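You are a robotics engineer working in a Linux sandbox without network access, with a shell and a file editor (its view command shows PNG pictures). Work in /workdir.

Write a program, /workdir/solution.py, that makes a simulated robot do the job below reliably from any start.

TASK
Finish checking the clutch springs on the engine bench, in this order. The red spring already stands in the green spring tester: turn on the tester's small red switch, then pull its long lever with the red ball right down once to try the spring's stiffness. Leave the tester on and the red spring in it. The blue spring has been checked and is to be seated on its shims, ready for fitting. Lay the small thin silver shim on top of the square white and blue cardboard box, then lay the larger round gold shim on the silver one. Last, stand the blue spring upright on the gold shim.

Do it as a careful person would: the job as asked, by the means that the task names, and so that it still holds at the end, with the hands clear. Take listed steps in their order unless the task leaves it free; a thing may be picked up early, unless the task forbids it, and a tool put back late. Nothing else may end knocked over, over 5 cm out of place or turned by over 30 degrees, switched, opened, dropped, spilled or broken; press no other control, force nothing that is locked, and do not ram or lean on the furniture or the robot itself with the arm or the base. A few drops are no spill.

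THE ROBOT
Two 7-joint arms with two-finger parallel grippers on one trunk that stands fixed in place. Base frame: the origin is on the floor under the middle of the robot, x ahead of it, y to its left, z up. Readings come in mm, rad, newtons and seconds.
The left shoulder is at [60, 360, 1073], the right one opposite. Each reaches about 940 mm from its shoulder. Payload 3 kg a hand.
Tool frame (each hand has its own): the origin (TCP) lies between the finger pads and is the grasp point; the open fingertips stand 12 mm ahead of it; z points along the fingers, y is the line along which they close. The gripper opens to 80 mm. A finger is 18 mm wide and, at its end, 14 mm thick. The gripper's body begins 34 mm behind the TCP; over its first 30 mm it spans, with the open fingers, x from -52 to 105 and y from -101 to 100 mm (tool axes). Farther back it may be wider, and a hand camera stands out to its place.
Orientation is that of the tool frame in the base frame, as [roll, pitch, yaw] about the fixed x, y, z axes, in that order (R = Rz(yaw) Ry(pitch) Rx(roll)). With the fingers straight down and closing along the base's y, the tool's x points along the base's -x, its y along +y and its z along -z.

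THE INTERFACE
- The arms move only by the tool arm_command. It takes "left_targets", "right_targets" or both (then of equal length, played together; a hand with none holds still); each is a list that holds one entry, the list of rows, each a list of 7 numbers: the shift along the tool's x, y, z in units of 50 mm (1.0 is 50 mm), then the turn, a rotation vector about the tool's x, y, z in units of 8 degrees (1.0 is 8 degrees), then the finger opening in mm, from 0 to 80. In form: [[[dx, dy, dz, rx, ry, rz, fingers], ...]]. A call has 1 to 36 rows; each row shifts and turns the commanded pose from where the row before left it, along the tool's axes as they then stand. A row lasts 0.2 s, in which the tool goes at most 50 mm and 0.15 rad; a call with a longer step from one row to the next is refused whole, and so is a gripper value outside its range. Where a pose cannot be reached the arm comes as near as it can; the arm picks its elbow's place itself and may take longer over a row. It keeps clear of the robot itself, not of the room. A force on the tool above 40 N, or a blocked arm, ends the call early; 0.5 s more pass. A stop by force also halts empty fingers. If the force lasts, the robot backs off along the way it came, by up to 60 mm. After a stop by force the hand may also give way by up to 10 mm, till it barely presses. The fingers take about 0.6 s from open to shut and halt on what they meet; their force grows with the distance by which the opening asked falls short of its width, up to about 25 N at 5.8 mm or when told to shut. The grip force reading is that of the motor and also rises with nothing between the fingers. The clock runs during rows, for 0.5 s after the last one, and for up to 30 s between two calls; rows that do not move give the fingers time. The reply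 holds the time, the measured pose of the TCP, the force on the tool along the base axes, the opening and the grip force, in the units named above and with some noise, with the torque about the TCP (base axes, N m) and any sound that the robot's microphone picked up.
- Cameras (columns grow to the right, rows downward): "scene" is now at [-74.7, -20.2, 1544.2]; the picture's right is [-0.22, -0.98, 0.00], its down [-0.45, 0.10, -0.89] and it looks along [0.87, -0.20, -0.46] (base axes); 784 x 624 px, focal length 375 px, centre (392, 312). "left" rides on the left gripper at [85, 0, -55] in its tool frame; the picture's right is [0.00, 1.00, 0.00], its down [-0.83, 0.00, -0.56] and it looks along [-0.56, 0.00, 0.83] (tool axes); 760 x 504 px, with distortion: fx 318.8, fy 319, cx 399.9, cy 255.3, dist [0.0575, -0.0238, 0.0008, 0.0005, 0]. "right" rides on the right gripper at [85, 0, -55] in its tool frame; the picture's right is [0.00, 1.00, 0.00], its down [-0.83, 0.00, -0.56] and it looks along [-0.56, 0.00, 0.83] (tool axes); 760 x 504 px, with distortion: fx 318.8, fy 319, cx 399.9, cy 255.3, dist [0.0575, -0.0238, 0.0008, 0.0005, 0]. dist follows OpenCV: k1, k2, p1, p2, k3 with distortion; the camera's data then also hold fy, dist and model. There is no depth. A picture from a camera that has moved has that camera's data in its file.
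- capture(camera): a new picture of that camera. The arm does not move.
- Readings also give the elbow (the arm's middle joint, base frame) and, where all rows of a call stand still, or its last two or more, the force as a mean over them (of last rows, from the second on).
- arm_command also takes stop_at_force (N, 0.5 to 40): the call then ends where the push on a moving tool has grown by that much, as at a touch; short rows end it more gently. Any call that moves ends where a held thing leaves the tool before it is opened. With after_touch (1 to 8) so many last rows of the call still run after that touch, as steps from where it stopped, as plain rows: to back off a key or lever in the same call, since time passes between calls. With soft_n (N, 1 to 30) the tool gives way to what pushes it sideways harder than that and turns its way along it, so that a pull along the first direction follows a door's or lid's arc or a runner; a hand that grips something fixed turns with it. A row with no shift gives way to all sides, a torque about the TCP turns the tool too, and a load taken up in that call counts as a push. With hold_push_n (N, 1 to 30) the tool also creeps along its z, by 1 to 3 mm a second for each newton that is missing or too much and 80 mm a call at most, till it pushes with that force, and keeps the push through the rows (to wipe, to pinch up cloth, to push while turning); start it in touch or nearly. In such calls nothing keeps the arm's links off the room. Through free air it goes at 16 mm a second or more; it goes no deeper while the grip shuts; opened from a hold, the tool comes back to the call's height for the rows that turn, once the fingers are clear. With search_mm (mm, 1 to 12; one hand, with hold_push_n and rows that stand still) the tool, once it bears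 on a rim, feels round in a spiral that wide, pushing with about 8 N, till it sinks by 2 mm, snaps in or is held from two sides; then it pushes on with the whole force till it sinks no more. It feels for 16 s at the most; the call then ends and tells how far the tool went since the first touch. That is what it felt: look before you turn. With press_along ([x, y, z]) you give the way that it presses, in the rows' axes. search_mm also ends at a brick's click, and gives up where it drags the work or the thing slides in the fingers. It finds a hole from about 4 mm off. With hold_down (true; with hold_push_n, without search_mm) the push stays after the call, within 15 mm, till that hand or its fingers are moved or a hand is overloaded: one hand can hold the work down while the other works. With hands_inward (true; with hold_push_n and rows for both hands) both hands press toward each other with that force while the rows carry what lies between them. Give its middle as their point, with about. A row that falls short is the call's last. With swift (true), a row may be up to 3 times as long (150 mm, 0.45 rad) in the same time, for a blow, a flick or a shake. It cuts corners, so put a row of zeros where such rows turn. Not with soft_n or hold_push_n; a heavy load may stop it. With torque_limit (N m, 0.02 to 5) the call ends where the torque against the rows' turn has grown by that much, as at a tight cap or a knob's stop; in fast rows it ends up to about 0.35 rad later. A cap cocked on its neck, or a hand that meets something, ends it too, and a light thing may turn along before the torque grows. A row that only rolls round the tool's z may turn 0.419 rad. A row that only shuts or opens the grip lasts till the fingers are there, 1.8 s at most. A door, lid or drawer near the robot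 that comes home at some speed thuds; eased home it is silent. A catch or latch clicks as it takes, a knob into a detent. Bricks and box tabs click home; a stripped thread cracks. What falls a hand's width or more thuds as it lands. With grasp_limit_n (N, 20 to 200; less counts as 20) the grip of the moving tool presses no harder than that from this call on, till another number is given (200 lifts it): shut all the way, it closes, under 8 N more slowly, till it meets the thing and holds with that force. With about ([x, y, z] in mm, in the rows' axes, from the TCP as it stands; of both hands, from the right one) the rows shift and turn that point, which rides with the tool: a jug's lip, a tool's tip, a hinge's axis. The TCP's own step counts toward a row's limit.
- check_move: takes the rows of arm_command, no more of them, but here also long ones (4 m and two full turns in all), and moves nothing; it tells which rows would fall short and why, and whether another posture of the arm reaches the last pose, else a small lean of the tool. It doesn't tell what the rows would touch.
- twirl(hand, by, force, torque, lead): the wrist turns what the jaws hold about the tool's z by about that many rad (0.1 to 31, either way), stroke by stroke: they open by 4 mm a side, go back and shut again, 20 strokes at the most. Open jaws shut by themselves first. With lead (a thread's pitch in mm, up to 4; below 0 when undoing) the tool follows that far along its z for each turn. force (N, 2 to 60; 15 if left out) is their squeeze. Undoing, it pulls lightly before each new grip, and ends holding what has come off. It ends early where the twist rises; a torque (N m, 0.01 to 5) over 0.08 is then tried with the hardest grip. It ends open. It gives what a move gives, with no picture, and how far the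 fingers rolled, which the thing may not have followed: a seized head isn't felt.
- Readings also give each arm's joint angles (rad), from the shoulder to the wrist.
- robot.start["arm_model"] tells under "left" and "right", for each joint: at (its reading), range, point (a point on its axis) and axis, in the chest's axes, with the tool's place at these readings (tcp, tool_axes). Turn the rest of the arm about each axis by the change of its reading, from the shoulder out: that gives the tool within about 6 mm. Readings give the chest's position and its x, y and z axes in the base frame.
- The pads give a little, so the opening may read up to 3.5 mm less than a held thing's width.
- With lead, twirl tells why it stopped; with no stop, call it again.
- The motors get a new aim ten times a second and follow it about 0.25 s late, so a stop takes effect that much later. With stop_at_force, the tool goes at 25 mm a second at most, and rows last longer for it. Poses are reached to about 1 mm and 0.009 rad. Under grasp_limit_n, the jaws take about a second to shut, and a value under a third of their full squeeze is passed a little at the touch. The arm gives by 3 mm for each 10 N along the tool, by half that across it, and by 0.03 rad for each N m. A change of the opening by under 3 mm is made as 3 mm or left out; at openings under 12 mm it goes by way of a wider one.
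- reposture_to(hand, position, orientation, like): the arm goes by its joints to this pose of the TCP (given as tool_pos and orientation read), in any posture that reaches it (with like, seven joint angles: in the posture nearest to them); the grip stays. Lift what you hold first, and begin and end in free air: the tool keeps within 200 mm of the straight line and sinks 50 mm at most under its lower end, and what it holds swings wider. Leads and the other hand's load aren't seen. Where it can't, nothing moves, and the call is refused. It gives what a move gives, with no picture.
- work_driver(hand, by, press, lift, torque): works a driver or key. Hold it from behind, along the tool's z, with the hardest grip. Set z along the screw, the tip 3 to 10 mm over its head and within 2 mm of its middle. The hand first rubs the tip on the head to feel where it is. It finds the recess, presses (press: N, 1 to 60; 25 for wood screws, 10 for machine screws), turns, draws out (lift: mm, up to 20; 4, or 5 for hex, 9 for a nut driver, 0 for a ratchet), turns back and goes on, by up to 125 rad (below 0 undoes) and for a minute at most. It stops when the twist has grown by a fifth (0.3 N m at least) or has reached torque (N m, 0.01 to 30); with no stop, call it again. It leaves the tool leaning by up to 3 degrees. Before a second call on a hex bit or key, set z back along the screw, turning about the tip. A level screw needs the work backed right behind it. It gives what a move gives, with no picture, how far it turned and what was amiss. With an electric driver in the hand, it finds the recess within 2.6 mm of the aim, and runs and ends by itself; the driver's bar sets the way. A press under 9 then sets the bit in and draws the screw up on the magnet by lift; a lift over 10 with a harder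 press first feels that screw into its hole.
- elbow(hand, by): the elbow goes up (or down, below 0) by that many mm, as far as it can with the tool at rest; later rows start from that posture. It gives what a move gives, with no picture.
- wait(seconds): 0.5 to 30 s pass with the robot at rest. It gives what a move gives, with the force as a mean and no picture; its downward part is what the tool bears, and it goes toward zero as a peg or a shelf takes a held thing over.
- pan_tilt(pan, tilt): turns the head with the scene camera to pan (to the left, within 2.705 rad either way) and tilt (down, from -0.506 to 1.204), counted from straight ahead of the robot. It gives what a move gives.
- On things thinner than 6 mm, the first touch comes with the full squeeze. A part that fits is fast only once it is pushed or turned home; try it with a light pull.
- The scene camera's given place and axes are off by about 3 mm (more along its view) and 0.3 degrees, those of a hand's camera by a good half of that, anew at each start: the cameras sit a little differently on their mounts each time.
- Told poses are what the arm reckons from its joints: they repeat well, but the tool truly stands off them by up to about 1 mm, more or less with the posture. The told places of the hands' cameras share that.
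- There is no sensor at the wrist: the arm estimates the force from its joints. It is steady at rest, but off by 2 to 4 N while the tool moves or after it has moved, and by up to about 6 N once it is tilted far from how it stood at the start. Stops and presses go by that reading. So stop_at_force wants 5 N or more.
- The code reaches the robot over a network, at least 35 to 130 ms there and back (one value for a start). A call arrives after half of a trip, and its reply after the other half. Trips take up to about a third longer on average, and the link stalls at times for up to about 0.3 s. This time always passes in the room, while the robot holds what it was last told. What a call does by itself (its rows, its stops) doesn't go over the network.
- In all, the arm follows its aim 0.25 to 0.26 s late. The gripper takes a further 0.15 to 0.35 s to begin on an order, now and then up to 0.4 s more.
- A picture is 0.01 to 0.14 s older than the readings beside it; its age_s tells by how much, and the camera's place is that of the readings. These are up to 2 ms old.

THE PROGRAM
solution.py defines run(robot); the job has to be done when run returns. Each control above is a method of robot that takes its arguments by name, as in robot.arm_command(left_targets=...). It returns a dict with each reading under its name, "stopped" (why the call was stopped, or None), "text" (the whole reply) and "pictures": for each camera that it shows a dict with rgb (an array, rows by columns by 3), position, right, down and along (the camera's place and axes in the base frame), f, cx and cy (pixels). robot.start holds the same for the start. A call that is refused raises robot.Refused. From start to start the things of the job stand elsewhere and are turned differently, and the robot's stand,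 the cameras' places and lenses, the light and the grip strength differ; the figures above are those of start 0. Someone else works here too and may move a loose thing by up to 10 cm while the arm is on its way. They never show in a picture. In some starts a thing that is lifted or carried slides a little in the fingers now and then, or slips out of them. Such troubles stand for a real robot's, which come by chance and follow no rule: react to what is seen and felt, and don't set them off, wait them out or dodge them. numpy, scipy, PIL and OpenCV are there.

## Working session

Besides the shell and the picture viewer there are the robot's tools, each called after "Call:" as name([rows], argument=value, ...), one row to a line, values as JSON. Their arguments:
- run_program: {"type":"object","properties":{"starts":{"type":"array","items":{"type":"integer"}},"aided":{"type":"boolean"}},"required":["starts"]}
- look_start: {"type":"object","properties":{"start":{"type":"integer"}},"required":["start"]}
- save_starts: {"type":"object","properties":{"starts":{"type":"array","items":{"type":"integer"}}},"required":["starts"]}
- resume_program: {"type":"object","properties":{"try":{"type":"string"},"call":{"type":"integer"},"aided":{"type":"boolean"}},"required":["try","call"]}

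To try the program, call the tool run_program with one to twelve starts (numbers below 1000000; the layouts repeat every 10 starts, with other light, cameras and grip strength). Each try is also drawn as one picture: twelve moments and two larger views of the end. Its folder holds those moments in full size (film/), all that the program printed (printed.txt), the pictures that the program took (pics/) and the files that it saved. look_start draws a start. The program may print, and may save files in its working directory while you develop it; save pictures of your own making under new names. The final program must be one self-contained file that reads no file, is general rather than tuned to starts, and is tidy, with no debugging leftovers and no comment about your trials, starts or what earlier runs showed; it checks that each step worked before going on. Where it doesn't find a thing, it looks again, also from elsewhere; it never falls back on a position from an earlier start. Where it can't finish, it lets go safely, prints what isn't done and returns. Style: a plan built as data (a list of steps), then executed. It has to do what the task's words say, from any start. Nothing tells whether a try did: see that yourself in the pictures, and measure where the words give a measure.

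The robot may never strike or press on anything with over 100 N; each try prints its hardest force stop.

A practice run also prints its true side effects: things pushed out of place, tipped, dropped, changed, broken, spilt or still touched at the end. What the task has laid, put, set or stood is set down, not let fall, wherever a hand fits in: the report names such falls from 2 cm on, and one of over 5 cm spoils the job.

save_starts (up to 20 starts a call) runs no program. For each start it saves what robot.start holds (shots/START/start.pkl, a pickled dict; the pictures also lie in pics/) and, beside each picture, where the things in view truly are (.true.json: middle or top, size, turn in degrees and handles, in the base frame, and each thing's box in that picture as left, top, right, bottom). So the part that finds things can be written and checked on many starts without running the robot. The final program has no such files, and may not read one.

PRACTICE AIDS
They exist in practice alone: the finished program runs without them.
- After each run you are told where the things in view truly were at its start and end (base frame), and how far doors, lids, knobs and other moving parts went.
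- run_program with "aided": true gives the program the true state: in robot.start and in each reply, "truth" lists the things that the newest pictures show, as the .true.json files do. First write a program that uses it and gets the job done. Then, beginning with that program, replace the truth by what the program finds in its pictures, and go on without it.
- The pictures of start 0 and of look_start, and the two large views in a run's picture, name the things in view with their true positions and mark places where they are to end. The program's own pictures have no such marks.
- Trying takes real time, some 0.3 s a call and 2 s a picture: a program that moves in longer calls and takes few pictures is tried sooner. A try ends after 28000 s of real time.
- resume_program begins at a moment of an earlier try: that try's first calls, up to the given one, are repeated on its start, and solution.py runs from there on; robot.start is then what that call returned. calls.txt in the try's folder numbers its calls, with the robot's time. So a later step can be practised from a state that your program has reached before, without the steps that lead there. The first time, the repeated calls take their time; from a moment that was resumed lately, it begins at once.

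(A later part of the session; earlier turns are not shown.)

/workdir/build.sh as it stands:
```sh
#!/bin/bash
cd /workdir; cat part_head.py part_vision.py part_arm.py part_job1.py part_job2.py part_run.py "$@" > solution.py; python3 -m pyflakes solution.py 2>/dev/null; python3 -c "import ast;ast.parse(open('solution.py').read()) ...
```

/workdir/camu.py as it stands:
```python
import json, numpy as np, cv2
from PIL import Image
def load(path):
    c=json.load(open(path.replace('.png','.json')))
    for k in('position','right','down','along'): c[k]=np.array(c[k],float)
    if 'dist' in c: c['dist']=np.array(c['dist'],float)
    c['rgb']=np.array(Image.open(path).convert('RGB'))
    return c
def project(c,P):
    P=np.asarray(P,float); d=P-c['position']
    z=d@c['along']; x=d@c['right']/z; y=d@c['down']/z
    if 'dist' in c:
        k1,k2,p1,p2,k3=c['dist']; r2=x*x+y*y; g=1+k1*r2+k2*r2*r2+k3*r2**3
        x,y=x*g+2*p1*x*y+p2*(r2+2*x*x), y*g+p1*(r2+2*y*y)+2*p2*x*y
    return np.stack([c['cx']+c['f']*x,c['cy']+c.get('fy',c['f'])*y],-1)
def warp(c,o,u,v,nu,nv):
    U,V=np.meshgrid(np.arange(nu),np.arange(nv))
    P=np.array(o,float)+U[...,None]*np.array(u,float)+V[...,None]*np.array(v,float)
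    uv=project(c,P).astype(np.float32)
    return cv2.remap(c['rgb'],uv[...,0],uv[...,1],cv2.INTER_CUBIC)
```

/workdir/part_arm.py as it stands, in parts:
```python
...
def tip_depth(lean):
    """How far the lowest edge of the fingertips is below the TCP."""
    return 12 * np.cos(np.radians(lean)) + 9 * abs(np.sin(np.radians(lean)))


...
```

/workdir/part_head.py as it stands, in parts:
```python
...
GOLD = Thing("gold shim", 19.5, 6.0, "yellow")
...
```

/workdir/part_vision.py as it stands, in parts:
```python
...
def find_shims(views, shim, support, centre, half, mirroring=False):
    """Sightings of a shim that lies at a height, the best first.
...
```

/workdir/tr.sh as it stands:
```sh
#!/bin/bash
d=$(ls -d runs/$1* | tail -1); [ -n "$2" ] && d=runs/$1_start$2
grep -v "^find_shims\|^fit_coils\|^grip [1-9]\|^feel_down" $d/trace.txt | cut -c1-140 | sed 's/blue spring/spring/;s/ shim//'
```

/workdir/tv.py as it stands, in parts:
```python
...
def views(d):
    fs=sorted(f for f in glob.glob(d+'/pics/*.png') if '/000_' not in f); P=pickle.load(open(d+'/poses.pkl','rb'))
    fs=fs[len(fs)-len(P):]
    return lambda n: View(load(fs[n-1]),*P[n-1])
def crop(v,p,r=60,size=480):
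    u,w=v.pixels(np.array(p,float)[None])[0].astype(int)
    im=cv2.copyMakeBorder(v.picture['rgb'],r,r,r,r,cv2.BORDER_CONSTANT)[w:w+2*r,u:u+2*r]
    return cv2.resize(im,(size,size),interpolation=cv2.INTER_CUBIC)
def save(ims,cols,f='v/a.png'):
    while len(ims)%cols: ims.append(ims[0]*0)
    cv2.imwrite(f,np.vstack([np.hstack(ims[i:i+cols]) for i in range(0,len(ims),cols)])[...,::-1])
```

```bash
cd /workdir && cat part_vision.py; ./build.sh dbg.py
```

```text
# ------------------------------------------------------------------ seeing

def ramp(value, low, high):
    return np.clip((value - low) / (high - low), 0, 1).astype(np.float32)


def disc(diameter):
    size = 2 * int(diameter / 2) + 1
    return cv2.getStructuringElement(cv2.MORPH_ELLIPSE, (size, size))


class View:
    """A hand camera's picture as white-balanced colour maps, with the fingers masked out."""

    def __init__(self, picture, tcp, tool, width):
        self.picture = picture
        self.eye = np.array(picture["position"], float)
        self.axes = np.array([picture[key] for key in ("right", "down", "along")], float)
        rgb = cv2.GaussianBlur(picture["rgb"].astype(np.float32), (0, 0), 0.7) + 1
        top = rgb.max(axis=2)
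        greys = rgb[(top > 50) & (top < 245) & (rgb.min(axis=2) > 0.7 * top)]
        if len(greys):
            rgb /= np.median(greys / greys.mean(axis=1, keepdims=True), axis=0)
        r, g, b = rgb.transpose(2, 0, 1)
        self.light = np.log(rgb.min(axis=2) + 15)
        self.blueness = (b - r) / (b + r + 12) * (b > g)
        yellowness = (np.minimum(r, g) - b) / np.minimum(g + b + 12, 3 * np.maximum(280 - b, 25))
        self.colours = {
            "blue": ramp(self.blueness, 0.10, 0.22),
            "yellow": ramp(yellowness, 0.06, 0.13) * (r - g < 0.6 * (r - b)),
            "red": ramp((r - np.maximum(g, b)) / (r + g + 12), 0.15, 0.33),
            "green": ramp((g - np.maximum(r, b)) / (g + r + 12), 0.04, 0.10),
        }
        self.colours["grey"] = 1 - ramp(np.ptp(rgb, axis=2) / (top + 20), 0.12, 0.25)
        fingers = []
        for side in (-1, 1):
            tip = corners((-10, 10, side * (width / 2 - 1), side * (width / 2 + 16)), -8, 13)
            root = corners((-13, 13, side * (width / 2 + 2), side * (width / 2 + 30)), -40)
            fingers.append(tcp + np.vstack([tip, root]) @ tool.T)
        self.clear = 1 - self.cover(fingers)

    def pixels(self, points):
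        """Where points show in the picture; points well out of sight fall outside of it."""
        camera = self.picture
        local = (points - self.eye) @ self.axes.T
        depth = np.maximum(local[..., 2], np.hypot(local[..., 0], local[..., 1]) / 1.7 + 1e-6)
        x, y = local[..., 0] / depth, local[..., 1] / depth
        k1, k2, p1, p2, k3 = camera.get("dist", np.zeros(5))
        r2 = x * x + y * y
        gain = 1 + r2 * (k1 + r2 * (k2 + r2 * k3))
        u = x * gain + 2 * p1 * x * y + p2 * (r2 + 2 * x * x)
        v = y * gain + 2 * p2 * x * y + p1 * (r2 + 2 * y * y)
        return np.stack([camera["cx"] + camera["f"] * u,
                         camera["cy"] + camera.get("fy", camera["f"]) * v], axis=-1).astype(np.float32)

    def sample(self, points, *maps):
        """The values that maps of the picture have at a grid of points."""
        where = self.pixels(points)
        return [cv2.remap(values, where, None, cv2.INTER_LINEAR) for values in maps]

    def cover(self, shapes, window=None, wire=0.0):
        """How much of each pixel of a window (left, top, width, height) some shapes cover.

        A shape is the points of a convex solid or, with a wire thickness, of a bent wire.
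        """
        left, top, width, height = window or (0, 0, *self.light.shape[::-1])
        fine = 3 if window else 1
        canvas = np.zeros((height * fine, width * fine), np.uint8)
        for points in shapes:
            path = np.round(((self.pixels(points) - (left, top) + 0.5) * fine - 0.5) * 16).astype(np.int32)
            if wire:
                thickness = int(np.ceil(wire * fine * self.scale(points.mean(axis=0))))
                cv2.polylines(canvas, [path], False, 255, thickness, cv2.LINE_8, 4)
            else:
                cv2.fillConvexPoly(canvas, cv2.convexHull(path), 255, cv2.LINE_8, 4)
        return cv2.resize(canvas, (width, height), interpolation=cv2.INTER_AREA).astype(np.float32) / 255

    def scale(self, point):
        """Pixels per mm at a point."""
        return self.picture["f"] / max((point - self.eye) @ self.axes[2], 40.0)

    def sees(self, point):
        return self.sample(point[None, None], self.clear)[0].item() > 0.5

    def slopes(self, points, step):
        """The slope of the log brightness per mm over a level grid, as complex numbers."""
        light, clear = self.sample(points, self.light, self.clear)
        clear = cv2.erode((clear > 0.99).astype(np.float32), disc(7))
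        dx, dy = (slope - 0.7 * cv2.GaussianBlur(slope * clear, (0, 0), 3 / step)
                  for slope in np.gradient(cv2.GaussianBlur(light, (0, 0), 0.6 / step ** 0.5 + 0.4), step))
        return (dx + 1j * dy) * clear, clear


def peaks(scores, spacing, least, count):
    """Indices of the highest local maxima."""
    tops = np.argwhere((scores >= cv2.dilate(scores, disc(spacing))) & (scores > least))
    return sorted(map(tuple, tops), key=lambda index: -scores[index])[:count]


def match_layout(views, layers, centre, half, yaws, step):
    """Finds a pattern of rectangles; layers are (feature, height, [(rectangle, weight)])."""
    reach = max(np.hypot(*corners(rect, 0)[:, :2].T).max() for _, _, parts in layers for rect, _ in parts)
    pattern_points = grid(np.zeros(3), reach + step, step)
    margin = len(pattern_points) // 2
    points = grid(at(centre, BENCH), (round(half / step) + margin) * step, step)
    found = []
    for feature, height, _ in layers:
        total = weight = 1e-6
        for view in views:
            values, clear = view.sample(points + height * UP, feature(view), view.clear)
            clear = clear / np.linalg.norm(points - view.eye, axis=2) ** 2 * 1e5
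            total, weight = total + values * clear, weight + clear
        found.append((total / weight).astype(np.float32))
    best = (-1.0, None)
    for yaw in yaws:
        local = pattern_points @ turn("z", yaw)
        scores = 0
        for values, (_, _, parts) in zip(found, layers):
            shapes = [(ramp(-outside(rect, local), -step / 2, step / 2), w) for rect, w in parts]
            support = np.max([shape for shape, _ in shapes], axis=0)
            pattern = sum(shape * w for shape, w in shapes)
            pattern = pattern - support * pattern.sum() / support.sum()
            mean, square = (cv2.matchTemplate(v, support, cv2.TM_CCORR) for v in (values, values ** 2))
            spread = np.maximum(square - mean ** 2 / support.sum(), 0) + 0.002 * support.sum()
            scores = scores + cv2.matchTemplate(values, pattern, cv2.TM_CCORR) / np.sqrt(spread * (pattern ** 2).sum())
        row, column = np.unravel_index(scores.argmax(), scores.shape)
        if scores[row, column] / len(layers) > best[0]:
            best = (scores[row, column] / len(layers), Place(points[row + margin, column + margin], yaw))
    return best


def find_layout(views, layers, centre, half, yaws, least):
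    """A coarse search for a pattern, then a fine one; None if it is not there."""
    _, place = match_layout(views, layers, centre, half, yaws, 4.0)
    score, place = match_layout(views, layers, place.origin, 8, place.yaw + np.arange(-4, 4.1, 0.5), 1.0)
    return place if score > least else None


def blue(view):
    return view.colours["blue"]


def green(view):
    return view.colours["green"]


def red(view):
    return view.colours["red"]


def ink(view):
    """Thin dark strokes, as of print."""
    width = 7 * view.picture["f"] / (view.eye[2] - BENCH - BOX.height)
    strokes = cv2.morphologyEx(view.light, cv2.MORPH_BLACKHAT, disc(width))
    return cv2.GaussianBlur(ramp(strokes, 0.05, 0.4), (0, 0), width / 4)


BOX_LAYOUT = [
    (blue, BOX.height, [(BOX_TOP, 0), (BOX_BAND, 1), (BOX_BRAND, 0.4)]),
    (ink, BOX.height, [((-48, 82, -82, 82), 0), (BOX_BRAND, 0.7)] + [(rect, 1) for rect in BOX_TEXT]),
]
TESTER_LAYOUT = [
    (green, TESTER_BASE_HEIGHT - 4, [((0, 90, -50, 150), 0), ((0, 90, -30, 130), 1)]),
    (green, 3.0, [((-20, 15, -15, 115), 0), ((0, 15, -15, 115), 1)]),
    (red, SWITCH[2], [((-50, 25, -35, 35), 0), ((-24, 3, -10, 10), 1)]),
]


def fit_outline(views, masks, shapes, start, strides, wire=0.0, margin=12.0):
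    """Fits shapes(parameters) to a (colour, known) pair of masks in each view.

    Returns the parameters and the mean overlap, from 0 to 1.
    """
    start, patches = np.array(start, float), []
    points = np.vstack(shapes(start))
    for view, (colour, known) in zip(views, masks):
        where, border = view.pixels(points), margin * view.scale(points.mean(axis=0))
        left, top = np.maximum(where.min(axis=0) - border, 0).astype(int)
        right, bottom = np.minimum(where.max(axis=0) + border, known.shape[::-1]).astype(int)
        if right > left and bottom > top:
            window, known = (left, top, right - left, bottom - top), known[top:bottom, left:right]
            if (view.cover([points], window) * known).sum() > 0.35 * cv2.contourArea(cv2.convexHull(where)):
                patches.append((view, window, known, colour[top:bottom, left:right] * known))
    if not patches:
        return start, 0.0

    def mismatch(offsets):
        posed, overlaps = shapes(start + offsets * strides), []
        for view, window, known, colour in patches:
            cover = view.cover(posed, window, wire) * known
            shared = np.minimum(cover, colour).sum()
            overlaps.append(shared / (cover.sum() + colour.sum() - shared + 1e-6))
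        return -np.mean(overlaps)

    simplex = np.vstack([np.zeros(len(start)), np.eye(len(start))])
    best = minimize(mismatch, simplex[0], method="Nelder-Mead",
                    options={"initial_simplex": simplex, "xatol": 0.05, "fatol": 2e-3, "maxfev": 200})
    return start + best.x * strides, -best.fun


def roundness(slopes, clear, radius, step):
    """How well edges run round a circle about each point, and how much of that circle is seen."""
    points = grid(np.zeros(3), radius + 3, step)
    angle = np.arctan2(points[..., 1], points[..., 0])
    ring = np.exp(-0.5 * ((np.linalg.norm(points, axis=2) - radius) / (0.3 + step / 2)) ** 2)
    ring /= ring.sum()
    strength, direction = edge_strength(slopes), np.angle(slopes)
    total = sum(share * cv2.filter2D(strength * wave(order * direction), -1, ring * wave(order * angle))
                for order, share in ((2, 0.3), (4, 0.4), (6, 0.3)) for wave in (np.cos, np.sin))
    seen = cv2.filter2D(clear, -1, ring)
    return total / np.maximum(seen, 0.7), seen


def edge_strength(slopes):
    return np.abs(slopes) ** 2 / (np.abs(slopes) ** 2 + 0.02 ** 2)


def spread(values, radius):
    """The mean over a disc about each point."""
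    kernel = disc(2 * radius).astype(np.float32)
    return cv2.filter2D(values, -1, kernel / kernel.sum())


def find_shims(views, shim, support, centre, half, mirroring=False):
    """Sightings of a shim that lies at a height, the best first.

    A shim is known by its round edges and, unless it mirrors something held over it, by its colour.
    """
    step = 0.5 if half < 100 else 1.0
    points = grid(at(centre, support + shim.height), half + shim.radius + 8, step)
    maps = []
    for view in views:
        slopes, clear = view.slopes(points, step)
        score, seen = roundness(slopes, clear, shim.radius, step)
        colour = np.float32(1) if mirroring else spread(view.sample(points, view.colours[shim.colour])[0], shim.radius / step)
        if shim is GOLD:
            score = (score + roundness(slopes, clear, GOLD_HOLE, step)[0]) / 2 * ramp(colour, 0.15, 0.6)
        else:
            label = ramp(spread(edge_strength(slopes), SILVER_LABEL / step), 0.25, 0.6)
            score = score * (0.7 + 0.3 * label) * ramp(colour, 0.6, 0.95)
        maps.append(score * ramp(seen, 0.4, 0.6))
    scores = np.max(maps, axis=0).astype(np.float32)
    return [Sighting(points[index] - UP * shim.height / 2, UP, scores[index])
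            for index in peaks(scores, 30 / step, 0.2, 12)]


def box_blues(box, eye):
    """The blue parts of the box that face a camera, as solids with a margin."""
    top, rects = BOX.height, [BOX_BAND, BOX_BRAND, (85, 85, -85, 85), (-85, 85, 85, 85), (-85, 85, -85, -85)]
    parts = [corners(np.add(rect, (-4, 4, -4, 4)), top) for rect in rects]
    parts += [corners((side * 82, side * 89, -89, 89), 0, top) for side in (-1, 1)
              if side * to_local(box, eye)[0] > 80]
    return [to_base(box, part) for part in parts]


def unconfused(view, box):
    """Where in a view neither the fingers nor the blue of the box can be mixed up with the spring."""
    return view.clear * (1 - view.cover(box_blues(box, view.eye))) if box else view.clear


def filled_blue(view, known, near):
    """The blue of a view with the gaps between coils filled in."""
    wire = ramp(view.blueness, 0.05, 0.15) * known
    reach = 9 * view.scale(near)
    swollen = cv2.distanceTransform((wire < 0.5).astype(np.uint8), cv2.DIST_L2, 5) < reach
    return np.maximum(wire, cv2.distanceTransform(swollen.astype(np.uint8), cv2.DIST_L2, 5) > reach + 1)


def find_springs(views, support, centre, half, box):
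    """Rough sightings of the spring, standing or lying at a height, by its outline, the best first."""
    knowns = [unconfused(view, box) for view in views]
    masks = [(filled_blue(view, known, at(centre, support + 25)), known) for view, known in zip(views, knowns)]
    sightings = []
    for height, yaws in ((SPRING.height / 2, [None]), (SPRING.radius, [0, 60, 120])):
        points = grid(at(centre, support + height), half + 30, 3.0)
        total, weight = 0.0, 0.5
        for view, pair in zip(views, masks):
            colour, known = view.sample(points, *pair)
            total, weight = total + colour * known, weight + known
        blobs = spread(total / weight, 4) - spread(total / weight, 14)
        for index, yaw in product(peaks(blobs, 14, 0.12, 3 if half < 100 else 8), yaws):
            def posed(p):
                return at(p, support + height), UP if yaw is None else heading(p[2])
            start = [*points[index][:2]] + ([] if yaw is None else [yaw])
            best, overlap = fit_outline(views, masks, lambda p: [cylinder(*posed(p), SPRING.radius, SPRING.height - 2)],
                                        start, np.array([4, 4, 20])[:len(start)], margin=25)
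            sightings.append(Sighting(*posed(best), overlap))
    return sorted(sightings, key=lambda sighting: -sighting.score)


def fit_coils(view, box, posed, strides):
    """Fits the spring's wire to a near view; posed(offsets) gives its centre and axis."""
    known = unconfused(view, box)
    centre, axis = posed(np.zeros(len(strides)))
    inside = view.cover([cylinder(centre, axis, SPRING.radius, SPRING.height)]) * known > 0.5
    if not inside.any():
        return Sighting(centre, axis, 0.0)
    level = max(np.percentile(view.blueness[inside], 80), 0.1)
    masks = [(ramp(view.blueness, 0.3 * level, 0.8 * level), known)]

    def coils(p):
        middle, along = posed(p[1:])
        rise = np.linspace(-0.5, 0.5, 73)[:, None]
        return [circle(middle + 47 * rise * along, along, 11.1, np.radians(p[0]) + 12 * np.pi * rise)]

    fits = [fit_outline([view], masks, coils, [phase] + [0] * len(strides), np.array([40, *strides]), 2.3)
            for phase in range(0, 360, 60)]
    best, overlap = max(fits, key=lambda fit: fit[1])
    return Sighting(*posed(best[1:]), overlap)


def refine_spring(view, box, rough):
    """Sharpens a rough sighting of the spring at rest."""
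    if rough.axis[2] > 0.5:
        return fit_coils(view, box, lambda p: (rough.centre + at(p, 0), UP), [2, 2])
    return fit_coils(view, box, lambda p: (rough.centre + at(p, 0), turn("z", p[2]) @ rough.axis), [2, 2, 6])


def square_up(view, place):
    """The tester's yaw, sharpened by the direction of the level edges of its base."""
    points = grid(to_base(place, [35, 50, TESTER_BASE_HEIGHT]), 95, 1.0)
    slopes, _ = view.slopes(points, 1.0)
    weight = edge_strength(slopes) ** 2 * (outside((-35, 80, -36, 136), to_local(place, points)) < 0)
    yaw = place.yaw
    for window in (8, 6, 4, 4, 4, 4):
        off = (np.degrees(np.angle(slopes)) - yaw + 45) % 90 - 45
        yaw += np.average(off, weights=weight * np.exp(-0.5 * (off / window) ** 2) + 1e-12)
    return yaw


def fit_switch(view, tester):
    """The tester's origin and the angle of the switch's blade (clockwise from upright) in a near view."""
    def knob(p):
        place = Place(tester.origin + at(p, 0), tester.yaw)
        blade = corners((-24, -6, -4, 4), -11, 11) @ turn("x", p[2]).T
        return [to_base(place, SWITCH + part) for part in (blade, cylinder([-3, 0, 0], heading(0), 11, 6))]

    fits = [fit_outline([view], [(red(view), view.clear)], knob, [0, 0, angle], np.array([3, 3, 15]))
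            for angle in (-45, 0, 45)]
    best, overlap = max(fits, key=lambda fit: fit[1])
    return tester.origin + at(best, 0), best[2], overlap


def shows_figures(view, tester):
    """Whether anything is written on the tester's display."""
    y, z = np.meshgrid(np.arange(34, 104, 0.5), np.arange(15, 30, 0.5))
    light, = view.sample(to_base(tester, np.dstack([0 * y, y, z])), view.light)
    strokes = cv2.morphologyEx(light, cv2.MORPH_BLACKHAT, np.ones((1, 15), np.uint8))
    return np.percentile(strokes, 98) > 0.15


def shows_ball(view, centre):
    """Whether the lever's ball is at this point."""
    sight = (centre - view.eye) / np.linalg.norm(centre - view.eye)

    def ball(p):
        return [cylinder(centre + p @ view.axes[:2], sight, BALL_RADIUS, 0)]

    offset, overlap = fit_outline([view], [(red(view), view.clear)], ball, [0, 0], np.array([3, 3]))
    return overlap > 0.6 and np.linalg.norm(offset) < 15


def clutter_map(views, points, step):
    """How surely there is an edge at each point of a level grid, which a bare top does not have."""
    total, weight = 0.0, 1e-6
    for view in views:
        slopes, clear = view.slopes(points, step)
        total, weight = total + ramp(np.abs(slopes), 0.025, 0.06), weight + clear
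    return np.where(weight > 0.5, total / weight, 0.2).astype(np.float32)
```

Call:
run_program(starts=[40,41,42,43,44])

```text
start 40: the program ran to its end; ended at 218 s after 125 calls; force stops 0; side effects: none; picture: runs/031_start40/film.png
truly, at the start (base frame, mm): spring tester switch middle [718.0, -220.0, 902.0], turned to 0.0 degrees (shut 0.0, open 90.0); spring tester lever middle [822.0, -215.0, 1183.0], turned to -0.0 degrees (shut 0.0, open 80.0); 2.00 mm valve shim middle [636.0, 173.0, 881.0], turned -163.0 degrees; clutch kit box middle [691.0, -5.0, 905.0], turned 118.0 degrees; ride height shim middle [533.0, -55.0, 883.0], turned 40.0 degrees; clutch spring middle [513.0, -182.0, 892.0], turned -101.0 degrees
truly, at the end (base frame, mm): spring tester switch middle [718.0, -220.0, 902.0], turned to 90.0 degrees (shut 0.0, open 90.0); spring tester lever middle [822.0, -215.0, 1183.0], turned to -0.0 degrees (shut 0.0, open 80.0); clutch kit box middle [691.0, -5.0, 905.0], turned 118.0 degrees; ride height shim middle [691.0, -9.0, 935.0], turned -9.0 degrees; clutch spring middle [690.0, -9.0, 950.0], turned -120.0 degrees; cylinder head middle [583.0, -519.0, 925.0], turned 98.0 degrees; job card pad middle [550.0, 436.0, 884.0], turned -94.0 degrees
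truly, parts that move: spring tester switch turns from 0 (shut) to 90 (open) degrees: 0 at the start, 0 to 90 on the way, 90 at the end; spring tester lever turns from 0 (shut) to 80 (open) degrees: -0 at the start, -0 to 73.1 on the way, -0 at the end; upper coils slides from 0 (shut) to 14 (open) mm: -0 at the start, -0 to 14 on the way, -0 at the end; spring tester ram slides from 0 (shut) to 55 (open) mm: -0 at the start, -0 to 50.3 on the way, -0 at the end; keys drawer slides from 0 (shut) to 377 (open) mm: 0 at the start, 0 to 0 on the way, 0 at the end; spanners drawer slides from 0 (shut) to 377 (open) mm: 0 at the start, 0 to 0 on the way, 0 at the end; 2.55 drawer slides from 0 (shut) to 115 (open) mm: -0 at the start, -0 to -0 on the way, -0 at the end; 2.25 drawer slides from 0 (shut) to 115 (open) mm: -0 at the start, -0 to -0 on the way, -0 at the end
Trying again: the fingers did not close squarely on the blue spring
The job is done.

start 41: the program ran to its end; ended at 209 s after 116 calls; force stops 0; side effects: none; picture: runs/031_start41/film.png
truly, at the start (base frame, mm): spring tester switch middle [718.0, -170.0, 902.0], turned to 0.0 degrees (shut 0.0, open 90.0); spring tester lever middle [822.0, -165.0, 1183.0], turned to -0.0 degrees (shut 0.0, open 80.0); 2.00 mm valve shim middle [660.0, -137.0, 881.0], turned -149.0 degrees; clutch kit box middle [685.0, 92.0, 905.0], turned -132.0 degrees; ride height shim middle [482.0, 155.0, 883.0], turned -77.0 degrees; clutch spring middle [475.0, -101.0, 892.0], turned -7.0 degrees
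truly, at the end (base frame, mm): spring tester switch middle [718.0, -170.0, 902.0], turned to 90.0 degrees (shut 0.0, open 90.0); spring tester lever middle [822.0, -165.0, 1183.0], turned to -0.0 degrees (shut 0.0, open 80.0); clutch kit box middle [685.0, 92.0, 905.0], turned -132.0 degrees; ride height shim middle [687.0, 94.0, 935.0], turned -89.0 degrees; clutch spring middle [690.0, 94.0, 950.0], turned -22.0 degrees; cylinder head middle [583.0, -470.0, 925.0], turned 98.0 degrees; job card pad middle [526.0, 520.0, 884.0], turned -94.0 degrees
truly, parts that move: spring tester switch turns from 0 (shut) to 90 (open) degrees: 0 at the start, 0 to 90 on the way, 90 at the end; spring tester lever turns from 0 (shut) to 80 (open) degrees: -0 at the start, -0 to 73 on the way, -0 at the end; upper coils slides from 0 (shut) to 14 (open) mm: -0 at the start, -0 to 14 on the way, -0 at the end; spring tester ram slides from 0 (shut) to 55 (open) mm: -0 at the start, -0 to 50.2 on the way, -0 at the end; keys drawer slides from 0 (shut) to 377 (open) mm: 0 at the start, 0 to 0 on the way, 0 at the end; spanners drawer slides from 0 (shut) to 377 (open) mm: 0 at the start, 0 to 0 on the way, 0 at the end; 2.55 drawer slides from 0 (shut) to 115 (open) mm: -0 at the start, -0 to -0 on the way, -0 at the end; 2.25 drawer slides from 0 (shut) to 115 (open) mm: -0 at the start, -0 to -0 on the way, -0 at the end
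The job is done.

start 42: the program ran to its end; ended at 254 s after 142 calls; force stops 0; side effects: none; picture: runs/031_start42/film.png
truly, at the start (base frame, mm): spring tester switch middle [768.0, -170.0, 902.0], turned to 0.0 degrees (shut 0.0, open 90.0); spring tester lever middle [872.0, -165.0, 1183.0], turned to -0.0 degrees (shut 0.0, open 80.0); 2.00 mm valve shim middle [642.0, 123.0, 881.0], turned 145.0 degrees; clutch kit box middle [786.0, 119.0, 905.0], turned -158.0 degrees; ride height shim middle [680.0, 421.0, 883.0], turned 107.0 degrees; clutch spring middle [530.0, -69.0, 892.0], turned -10.0 degrees
truly, at the end (base frame, mm): spring tester switch middle [768.0, -170.0, 902.0], turned to 90.0 degrees (shut 0.0, open 90.0); spring tester lever middle [872.0, -165.0, 1183.0], turned to -0.0 degrees (shut 0.0, open 80.0); clutch kit box middle [786.0, 119.0, 905.0], turned -158.0 degrees; ride height shim middle [786.0, 117.0, 935.0], turned 83.0 degrees; clutch spring middle [782.0, 118.0, 950.0], turned -19.0 degrees; cylinder head middle [633.0, -470.0, 925.0], turned 98.0 degrees; job card pad middle [600.0, 560.0, 884.0], turned -94.0 degrees
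truly, parts that move: spring tester switch turns from 0 (shut) to 90 (open) degrees: 0 at the start, 0 to 90 on the way, 90 at the end; spring tester lever turns from 0 (shut) to 80 (open) degrees: -0 at the start, -0 to 73.1 on the way, -0 at the end; upper coils slides from 0 (shut) to 14 (open) mm: -0 at the start, -0 to 14 on the way, -0 at the end; spring tester ram slides from 0 (shut) to 55 (open) mm: -0 at the start, -0 to 50.3 on the way, -0 at the end; keys drawer slides from 0 (shut) to 377 (open) mm: 0 at the start, 0 to 0 on the way, 0 at the end; spanners drawer slides from 0 (shut) to 377 (open) mm: 0 at the start, 0 to 0 on the way, 0 at the end; 2.55 drawer slides from 0 (shut) to 115 (open) mm: -0 at the start, -0 to -0 on the way, -0 at the end; 2.25 drawer slides from 0 (shut) to 115 (open) mm: -0 at the start, -0 to -0 on the way, -0 at the end
The job is done.

start 43: the program ran to its end; ended at 215 s after 116 calls; force stops 0; side effects: none; picture: runs/031_start43/film.png
truly, at the start (base frame, mm): spring tester switch middle [718.0, -170.0, 902.0], turned to 0.0 degrees (shut 0.0, open 90.0); spring tester lever middle [822.0, -165.0, 1183.0], turned to -0.0 degrees (shut 0.0, open 80.0); 2.00 mm valve shim middle [605.0, 195.0, 881.0], turned 164.0 degrees; clutch kit box middle [752.0, 109.0, 905.0], turned 20.0 degrees; ride height shim middle [646.0, 377.0, 883.0], turned 118.0 degrees; clutch spring middle [587.0, -89.0, 892.0], turned 43.0 degrees
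truly, at the end (base frame, mm): spring tester switch middle [718.0, -170.0, 902.0], turned to 90.0 degrees (shut 0.0, open 90.0); spring tester lever middle [822.0, -165.0, 1183.0], turned to -0.0 degrees (shut 0.0, open 80.0); clutch kit box middle [752.0, 109.0, 905.0], turned 20.0 degrees; ride height shim middle [751.0, 108.0, 935.0], turned 96.0 degrees; clutch spring middle [753.0, 108.0, 950.0], turned 71.0 degrees; cylinder head middle [583.0, -470.0, 925.0], turned 98.0 degrees; job card pad middle [550.0, 576.0, 884.0], turned -94.0 degrees
truly, parts that move: spring tester switch turns from 0 (shut) to 90 (open) degrees: 0 at the start, 0 to 90 on the way, 90 at the end; spring tester lever turns from 0 (shut) to 80 (open) degrees: -0 at the start, -0 to 73.1 on the way, -0 at the end; upper coils slides from 0 (shut) to 14 (open) mm: -0 at the start, -0 to 14 on the way, -0 at the end; spring tester ram slides from 0 (shut) to 55 (open) mm: -0 at the start, -0 to 50.2 on the way, -0 at the end; keys drawer slides from 0 (shut) to 377 (open) mm: 0 at the start, 0 to 0 on the way, 0 at the end; spanners drawer slides from 0 (shut) to 377 (open) mm: 0 at the start, 0 to 0 on the way, 0 at the end; 2.55 drawer slides from 0 (shut) to 115 (open) mm: -0 at the start, -0 to -0 on the way, -0 at the end; 2.25 drawer slides from 0 (shut) to 115 (open) mm: -0 at the start, -0 to -0 on the way, -0 at the end
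The job is done.

start 44: the program ran to its end; ended at 778 s after 484 calls; force stops 0; side effects: shim tipped; shim was dropped, not set down; picture: runs/031_start44/film.png
truly, at the start (base frame, mm): spring tester switch middle [718.0, -170.0, 902.0], turned to 0.0 degrees (shut 0.0, open 90.0); spring tester lever middle [822.0, -165.0, 1183.0], turned to -0.0 degrees (shut 0.0, open 80.0); 2.00 mm valve shim middle [613.0, 188.0, 881.0], turned 22.0 degrees; clutch kit box middle [795.0, 71.0, 905.0], turned 104.0 degrees; ride height shim middle [484.0, 99.0, 883.0], turned 21.0 degrees; clutch spring middle [685.0, -94.0, 892.0], turned 55.0 degrees
truly, at the end (base frame, mm): spring tester switch middle [718.0, -170.0, 902.0], turned to 90.0 degrees (shut 0.0, open 90.0); spring tester lever middle [822.0, -165.0, 1183.0], turned to -0.0 degrees (shut 0.0, open 80.0); 2.00 mm valve shim middle [803.0, 78.0, 931.0], turned 10.0 degrees; clutch kit box middle [796.0, 71.0, 905.0], turned 104.0 degrees; ride height shim middle [676.0, 34.0, 883.0], turned -163.0 degrees; clutch spring middle [685.0, -94.0, 892.0], turned 55.0 degrees; cylinder head middle [583.0, -470.0, 925.0], turned 98.0 degrees; job card pad middle [550.0, 479.0, 884.0], turned -94.0 degrees
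truly, parts that move: spring tester switch turns from 0 (shut) to 90 (open) degrees: 0 at the start, 0 to 90 on the way, 90 at the end; spring tester lever turns from 0 (shut) to 80 (open) degrees: -0 at the start, -0 to 73 on the way, -0 at the end; upper coils slides from 0 (shut) to 14 (open) mm: -0 at the start, -0 to 14 on the way, -0 at the end; spring tester ram slides from 0 (shut) to 55 (open) mm: -0 at the start, -0 to 50.2 on the way, -0 at the end; keys drawer slides from 0 (shut) to 377 (open) mm: 0 at the start, 0 to 0 on the way, 0 at the end; spanners drawer slides from 0 (shut) to 377 (open) mm: 0 at the start, 0 to 0 on the way, 0 at the end; 2.55 drawer slides from 0 (shut) to 115 (open) mm: -0 at the start, -0 to -0 on the way, -0 at the end; 2.25 drawer slides from 0 (shut) to 115 (open) mm: -0 at the start, -0 to -0 on the way, -0 at the end
Trying again: the silver shim slipped out of the fingers
Trying again: the gold shim is not well seated
Trying again: the gold shim is not well seated
Trying again: stopped in row 1 (left hand): the held thing left the tool; the commanded pose is now the measured one
Trying again: the gold shim is not well seated
Trying again: the gold shim is not well seated
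Trying again: the gold shim is not well seated
Trying again: the gold shim is not well seated
Trying again: the gold shim is not well seated
Trying again: the gold shim is not well seated
Trying again: the gold shim is not well seated
Trying again: the gold shim is not well seated
Trying again: the gold shim is not well seated
Trying again: the gold shim is not well seated
Trying again: the gold shim is not well seated
Trying again: the gold shim is not well seated
Trying again: stopped in row 5 (left hand): the held thing left the tool; the commanded pose is now the measured one
Trying again: the gold shim is not well seated
Trying again: the gold shim is not well seated
Trying again: stopped in row 11 (left hand): the held thing left the tool; the commanded pose is now the measured one
Trying again: stopped in row 8 (left hand): the held thing left the tool; the commanded pose is now the measured one
Stopped: the gold shim could not be put in its place. Not done: lay the gold shim on the silver shim; stand the blue spring on the gold shim; take the hands clear
```

```bash
cd /workdir && ./tr.sh 031 44 | sed -n 1,110p; cat tv.py
```

```text
find_layout  -> P([ 729. -170.  880.] 1.5)
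measure P([ 729. -170.  880.] 0.6) -> True
is_on  -> True
press_down  -> [73.60,37.82]
find_layout  -> P([798.  71. 880.] 104.5)
find_things  -> None
recognise silver view11 [615. 187. 881.] 20 -> S([614.5 189.  881. ] up 0.67)
plan_grasp silver view11 -> [[614.  189.1 894.5 -17.1  22.    0. ],40.00]
recognise silver view12 [614.5 189.  881. ] 10 -> S([616. 189. 881.] up 0.59)
grip 0 -> 23.00
find_layout  -> P([797.  65. 880.] 102.5)
find_seat silver view13 [798.  71. 930.] -> [798.  71. 930.]
see_grasp view13 -> True
STOP [786.5  71.6 952.2] stopped in row 2 (left hand): the held thing left the tool; the commanded pose is now the measured one
touch_down raised Setback('the silver slipped out of the fingers')
recognise silver view14 [797.4  70.6 933. ] 20 -> S([786.9  73.1 931. ] up 0.58)
plan_grasp silver view14 -> [[786.5  73.3 944.5 -21.5  22.    0. ],40.00]
recognise silver view15 [786.9  73.1 931. ] 10 -> S([788.9  71.1 931. ] up 0.33)
grip 0 -> 23.00
find_layout  -> P([798.  65. 880.] 103.0)
find_seat silver view16 [798.  71. 930.] -> [798.  71. 930.]
see_grasp view16 -> False
touch_down [797.5  71.6 944.5 -21.4  22.    0. ] -> 0.32
recognise silver view17 [798.  71. 930.] 10 -> S([800.5  72.  931. ] up 0.53)
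inspect silver [798.  71. 930.] -> None
recognise gold view18 [485.  96. 883.] 20 -> S([486.5  99.5 883. ] up 0.88)
plan_grasp gold view18 -> [[486.   99.6 894.5 -16.4  22.    0. ],56.00]
recognise gold view19 [486.5  99.5 883. ] 10 -> S([486.5 100.  883. ] up 0.76)
grip 0 -> 38.20
find_seat gold view20 [800.5  72.  932. ] -> [802.5  71.5 932. ]
see_grasp view20 -> True
touch_down [796.3  70.9 945.8 -21.3  22.    0. ] -> 0.81
recognise gold view21 [802.5  71.5 932. ] 10 -> S([797.5  72.5 935. ] up 0.79)
recognise gold view22 [802.5  71.5 932. ] 10 -> S([797.5  70.5 935. ] up 0.72)
inspect raised Setback('the gold is not well seated')
recognise gold view23 [803.4  71.5 934.2] 20 -> S([797.4  73.  935. ] up 0.77)
plan_grasp gold view23 -> [[796.9  73.1 946.5 -21.3  22.    0. ],56.00]
recognise gold view24 [797.4  73.  935. ] 10 -> S([797.9  73.  935. ] up 0.76)
grip 0 -> 38.50
find_seat gold view25 [800.5  72.  932. ] -> [803.5  72.5 932. ]
see_grasp view25 -> True
touch_down [794.3  73.8 944.9 -21.3  22.    0. ] -> 0.00
recognise gold view26 [803.5  72.5 932. ] 10 -> S([795.5  75.  935. ] up 0.78)
recognise gold view27 [803.5  72.5 932. ] 10 -> S([795.  73. 935.] up 0.75)
inspect raised Setback('the gold is not well seated')
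recognise gold view28 [802.8  72.9 935.2] 20 -> S([794.8  75.4 935. ] up 0.78)
plan_grasp gold view28 -> [[794.3  75.5 946.5 -21.2  22.    0. ],56.00]
recognise gold view29 [794.8  75.4 935. ] 10 -> S([795.3  74.9 935. ] up 0.77)
grip 0 -> 38.20
STOP [794.8  75.2 960.7] stopped in row 1 (left hand): the held thing left the tool; the commanded pose is now the measured one
recognise gold view30 [795.3  75.  951.2] 20 -> S([796.8  76.  935. ] up 0.81)
plan_grasp gold view30 -> [[796.4  76.2 946.5 -21.1  22.    0. ],56.00]
recognise gold view31 [796.8  76.  935. ] 10 -> S([796.8  76.  935. ] up 0.79)
grip 0 -> 38.20
find_seat gold view32 [800.5  72.  932. ] -> [803.5  72.5 932. ]
see_grasp view32 -> False
touch_down [802.9  73.1 945.6 -21.3  22.    0. ] -> 1.60
see_grasp view33 -> True
touch_down [796.6  72.8 947.2 -21.3  22.    0. ] -> -0.20
recognise gold view34 [803.5  72.5 932. ] 10 -> S([798.   74.5 935. ] up 0.77)
recognise gold view35 [803.5  72.5 932. ] 10 -> S([798.   72.5 935. ] up 0.71)
inspect raised Setback('the gold is not well seated')
recognise gold view36 [803.5  72.8 935.9] 20 -> S([797.5  74.8 935. ] up 0.78)
plan_grasp gold view36 -> [[797.   75.  946.5 -21.1  22.    0. ],56.00]
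recognise gold view37 [797.5  74.8 935. ] 10 -> S([798.5  74.3 935. ] up 0.77)
grip 0 -> 38.20
find_seat gold view38 [800.5  72.  932. ] -> [803.5  72.5 932. ]
see_grasp view38 -> True
touch_down [795.3  73.8 944.9 -21.3  22.    0. ] -> -0.00
recognise gold view39 [803.5  72.5 932. ] 10 -> S([796.   75.5 935. ] up 0.79)
recognise gold view40 [803.5  72.5 932. ] 10 -> S([796.  73. 935.] up 0.82)
inspect raised Setback('the gold is not well seated')
recognise gold view41 [803.4  72.9 935.3] 20 -> S([795.9  75.4 935. ] up 0.77)
plan_grasp gold view41 -> [[795.4  75.6 946.5 -21.1  22.    0. ],56.00]
recognise gold view42 [795.9  75.4 935. ] 10 -> S([796.4  74.9 935. ] up 0.77)
grip 0 -> 37.80
find_seat gold view43 [800.5  72.  932. ] -> [803.5  72.5 932. ]
see_grasp view43 -> True
touch_down [795.   73.4 945.  -21.3  22.    0. ] -> -0.39
recognise gold view44 [803.5  72.5 932. ] 10 -> S([796.  75. 935.] up 0.78)
recognise gold view45 [803.5  72.5 932. ] 10 -> S([796.   72.5 935. ] up 0.77)
inspect raised Setback('the gold is not well seated')
recognise gold view46 [803.5  72.6 935.4] 20 -> S([795.5  75.1 935. ] up 0.80)
plan_grasp gold view46 -> [[795.   75.3 946.5 -21.2  22.    0. ],56.00]
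recognise gold view47 [795.5  75.1 935. ] 10 -> S([796.5  75.1 935. ] up 0.77)
grip 0 -> 38.20
find_seat gold view48 [800.5  72.  932. ] -> [803.5  73.  932. ]
see_grasp view48 -> True
touch_down [794.6  74.  945.4 -21.3  22.    0. ] -> -0.90
recognise gold view49 [803.5  73.  932. ] 10 -> S([795.  75. 935.] up 0.76)
recognise gold view50 [803.5  73.  932. ] 10 -> S([793.5  76.5 935. ] up 0.78)
inspect raised Setback('the gold is not well seated')
recognise gold view51 [802.5  72.8 935.7] 20 -> S([794.5  75.3 935. ] up 0.78)
plan_grasp gold view51 -> [[794.1  75.4 946.5 -21.2  22.    0. ],56.00]
recognise gold view52 [794.5  75.3 935. ] 10 -> S([795.   75.3 935. ] up 0.76)
grip 0 -> 38.20
find_seat gold view53 [800.5  72.  932. ] -> [804.  73. 932.]
see_grasp view53 -> True
touch_down [795.   73.6 944.9 -21.3  22.    0. ] -> -0.20
recognise gold view54 [804.  73. 932.] 10 -> S([796.  75. 935.] up 0.76)
recognise gold view55 [804.  73. 932.] 10 -> S([794.5  76.5 935. ] up 0.76)
inspect raised Setback('the gold is not well seated')
recognise gold view56 [804.2  72.6 935.2] 20 -> S([795.7  75.1 935. ] up 0.75)
plan_grasp gold view56 -> [[795.2  75.3 946.5 -21.2  22.    0. ],56.00]
recognise gold view57 [795.7  75.1 935. ] 10 -> S([796.7  75.1 935. ] up 0.76)
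grip 0 -> 38.20
find_seat gold view58 [800.5  72.  932. ] -> [804.  73. 932.]
see_grasp view58 -> True
touch_down [794.6  74.  945.3 -21.3  22.    0. ] -> -0.51
recognise gold view59 [804.  73. 932.] 10 -> S([795.   75.5 935. ] up 0.77)
exec(open('part_head.py').read()+open('part_vision.py').read())
import glob,pickle
from camu import load
def views(d):
    fs=sorted(f for f in glob.glob(d+'/pics/*.png') if '/000_' not in f); P=pickle.load(open(d+'/poses.pkl','rb'))
    fs=fs[len(fs)-len(P):]
    return lambda n: View(load(fs[n-1]),*P[n-1])
def crop(v,p,r=60,size=480):
    u,w=v.pixels(np.array(p,float)[None])[0].astype(int)
    im=cv2.copyMakeBorder(v.picture['rgb'],r,r,r,r,cv2.BORDER_CONSTANT)[w:w+2*r,u:u+2*r]
    return cv2.resize(im,(size,size),interpolation=cv2.INTER_CUBIC)
def save(ims,cols,f='v/a.png'):
    while len(ims)%cols: ims.append(ims[0]*0)
    cv2.imwrite(f,np.vstack([np.hstack(ims[i:i+cols]) for i in range(0,len(ims),cols)])[...,::-1])
```

View /workdir/runs/031_start44/film.png

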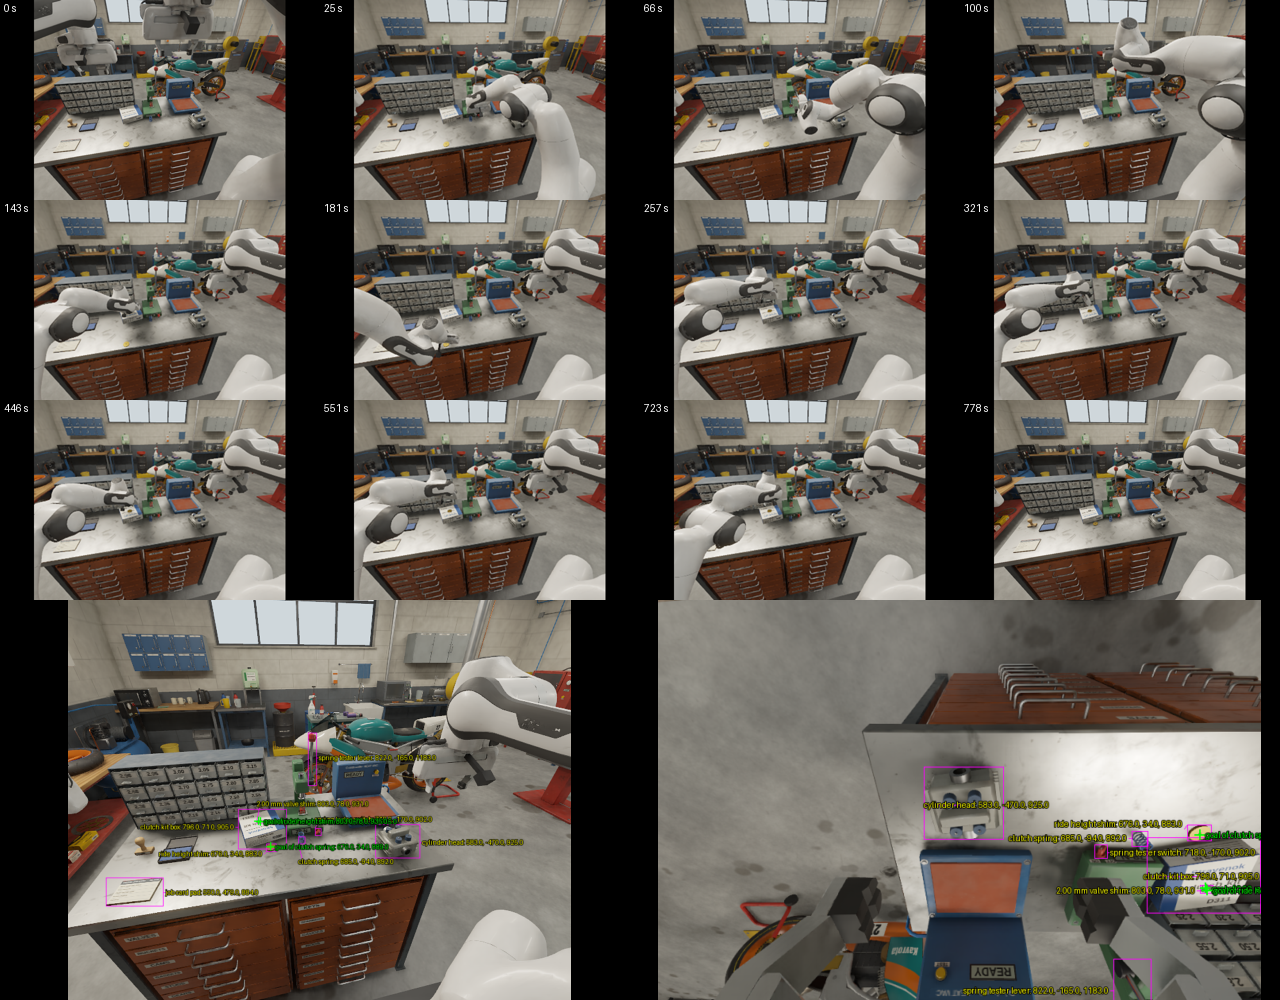

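```bash
cd /workdir && cat > t_g.py <<'E'
exec(open('tv.py').read())
import pickle
d='runs/031_start44'; V=views(d); P=pickle.load(open(d+'/poses.pkl','rb'))
ims=[]
for n in (20,25,32,33,38,26):
    v=V(n); p,R,w=P[n-1]
    c=p+R@[0,0,8]
    print(n,p.round(1),w)
    for dz in (-3,0,3,):
        z=p[2]-tip_depth(22)+dz if 'tip_depth' in globals() else p[2]-14.5+dz
        f=find_shims([v],GOLD,z,c,12)[:2]
        print('  ',dz,[( (R.T@(s.centre-p)).round(1),round(float(s.score),2)) for s in f])
    ims.append(crop(v,c,90,400))
save(ims,3)
E
python3 t_g.py
```

```text
20 [822.3  63.6 961.2] 38.2
   -3 [(array([-11.1,   3. ,  20.2]), 0.54)]
   0 [(array([-1.4,  2.8, 13. ]), 0.55)]
   3 [(array([7.7, 2.3, 6. ]), 0.36)]
25 [823.2  62.8 958.5] 38.5
   -3 [(array([-20.6,   2.8,  24.1]), 0.41)]
   0 [(array([-10.5,   2.4,  16.7]), 0.56)]
   3 [(array([-0.2,  2.4,  9.3]), 0.44)]
32 [822.6  63.  957.8] 37.8
   -3 [(array([-11.5,   2.2,  20.3]), 0.41)]
   0 [(array([-2.2,  2.1, 13.3]), 0.3)]
   3 []
33 [802.7  73.4 947.2] 37.8
   -3 [(array([-11.5,   2.2,  20.3]), 0.51)]
   0 [(array([-2.6,  2.3, 13.5]), 0.56)]
   3 [(array([7.1, 2. , 6.3]), 0.23)]
38 [822.7  63.1 958.3] 38.2
   -3 [(array([-20.3,   2.7,  23.8]), 0.37)]
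   0 [(array([-10.1,   2.2,  16.5]), 0.52)]
   3 [(array([0.2, 2.2, 9.1]), 0.43)]
26 [ 794.7   76.9 1016.9] 56.5
   -3 []
   0 []
   3 []
```

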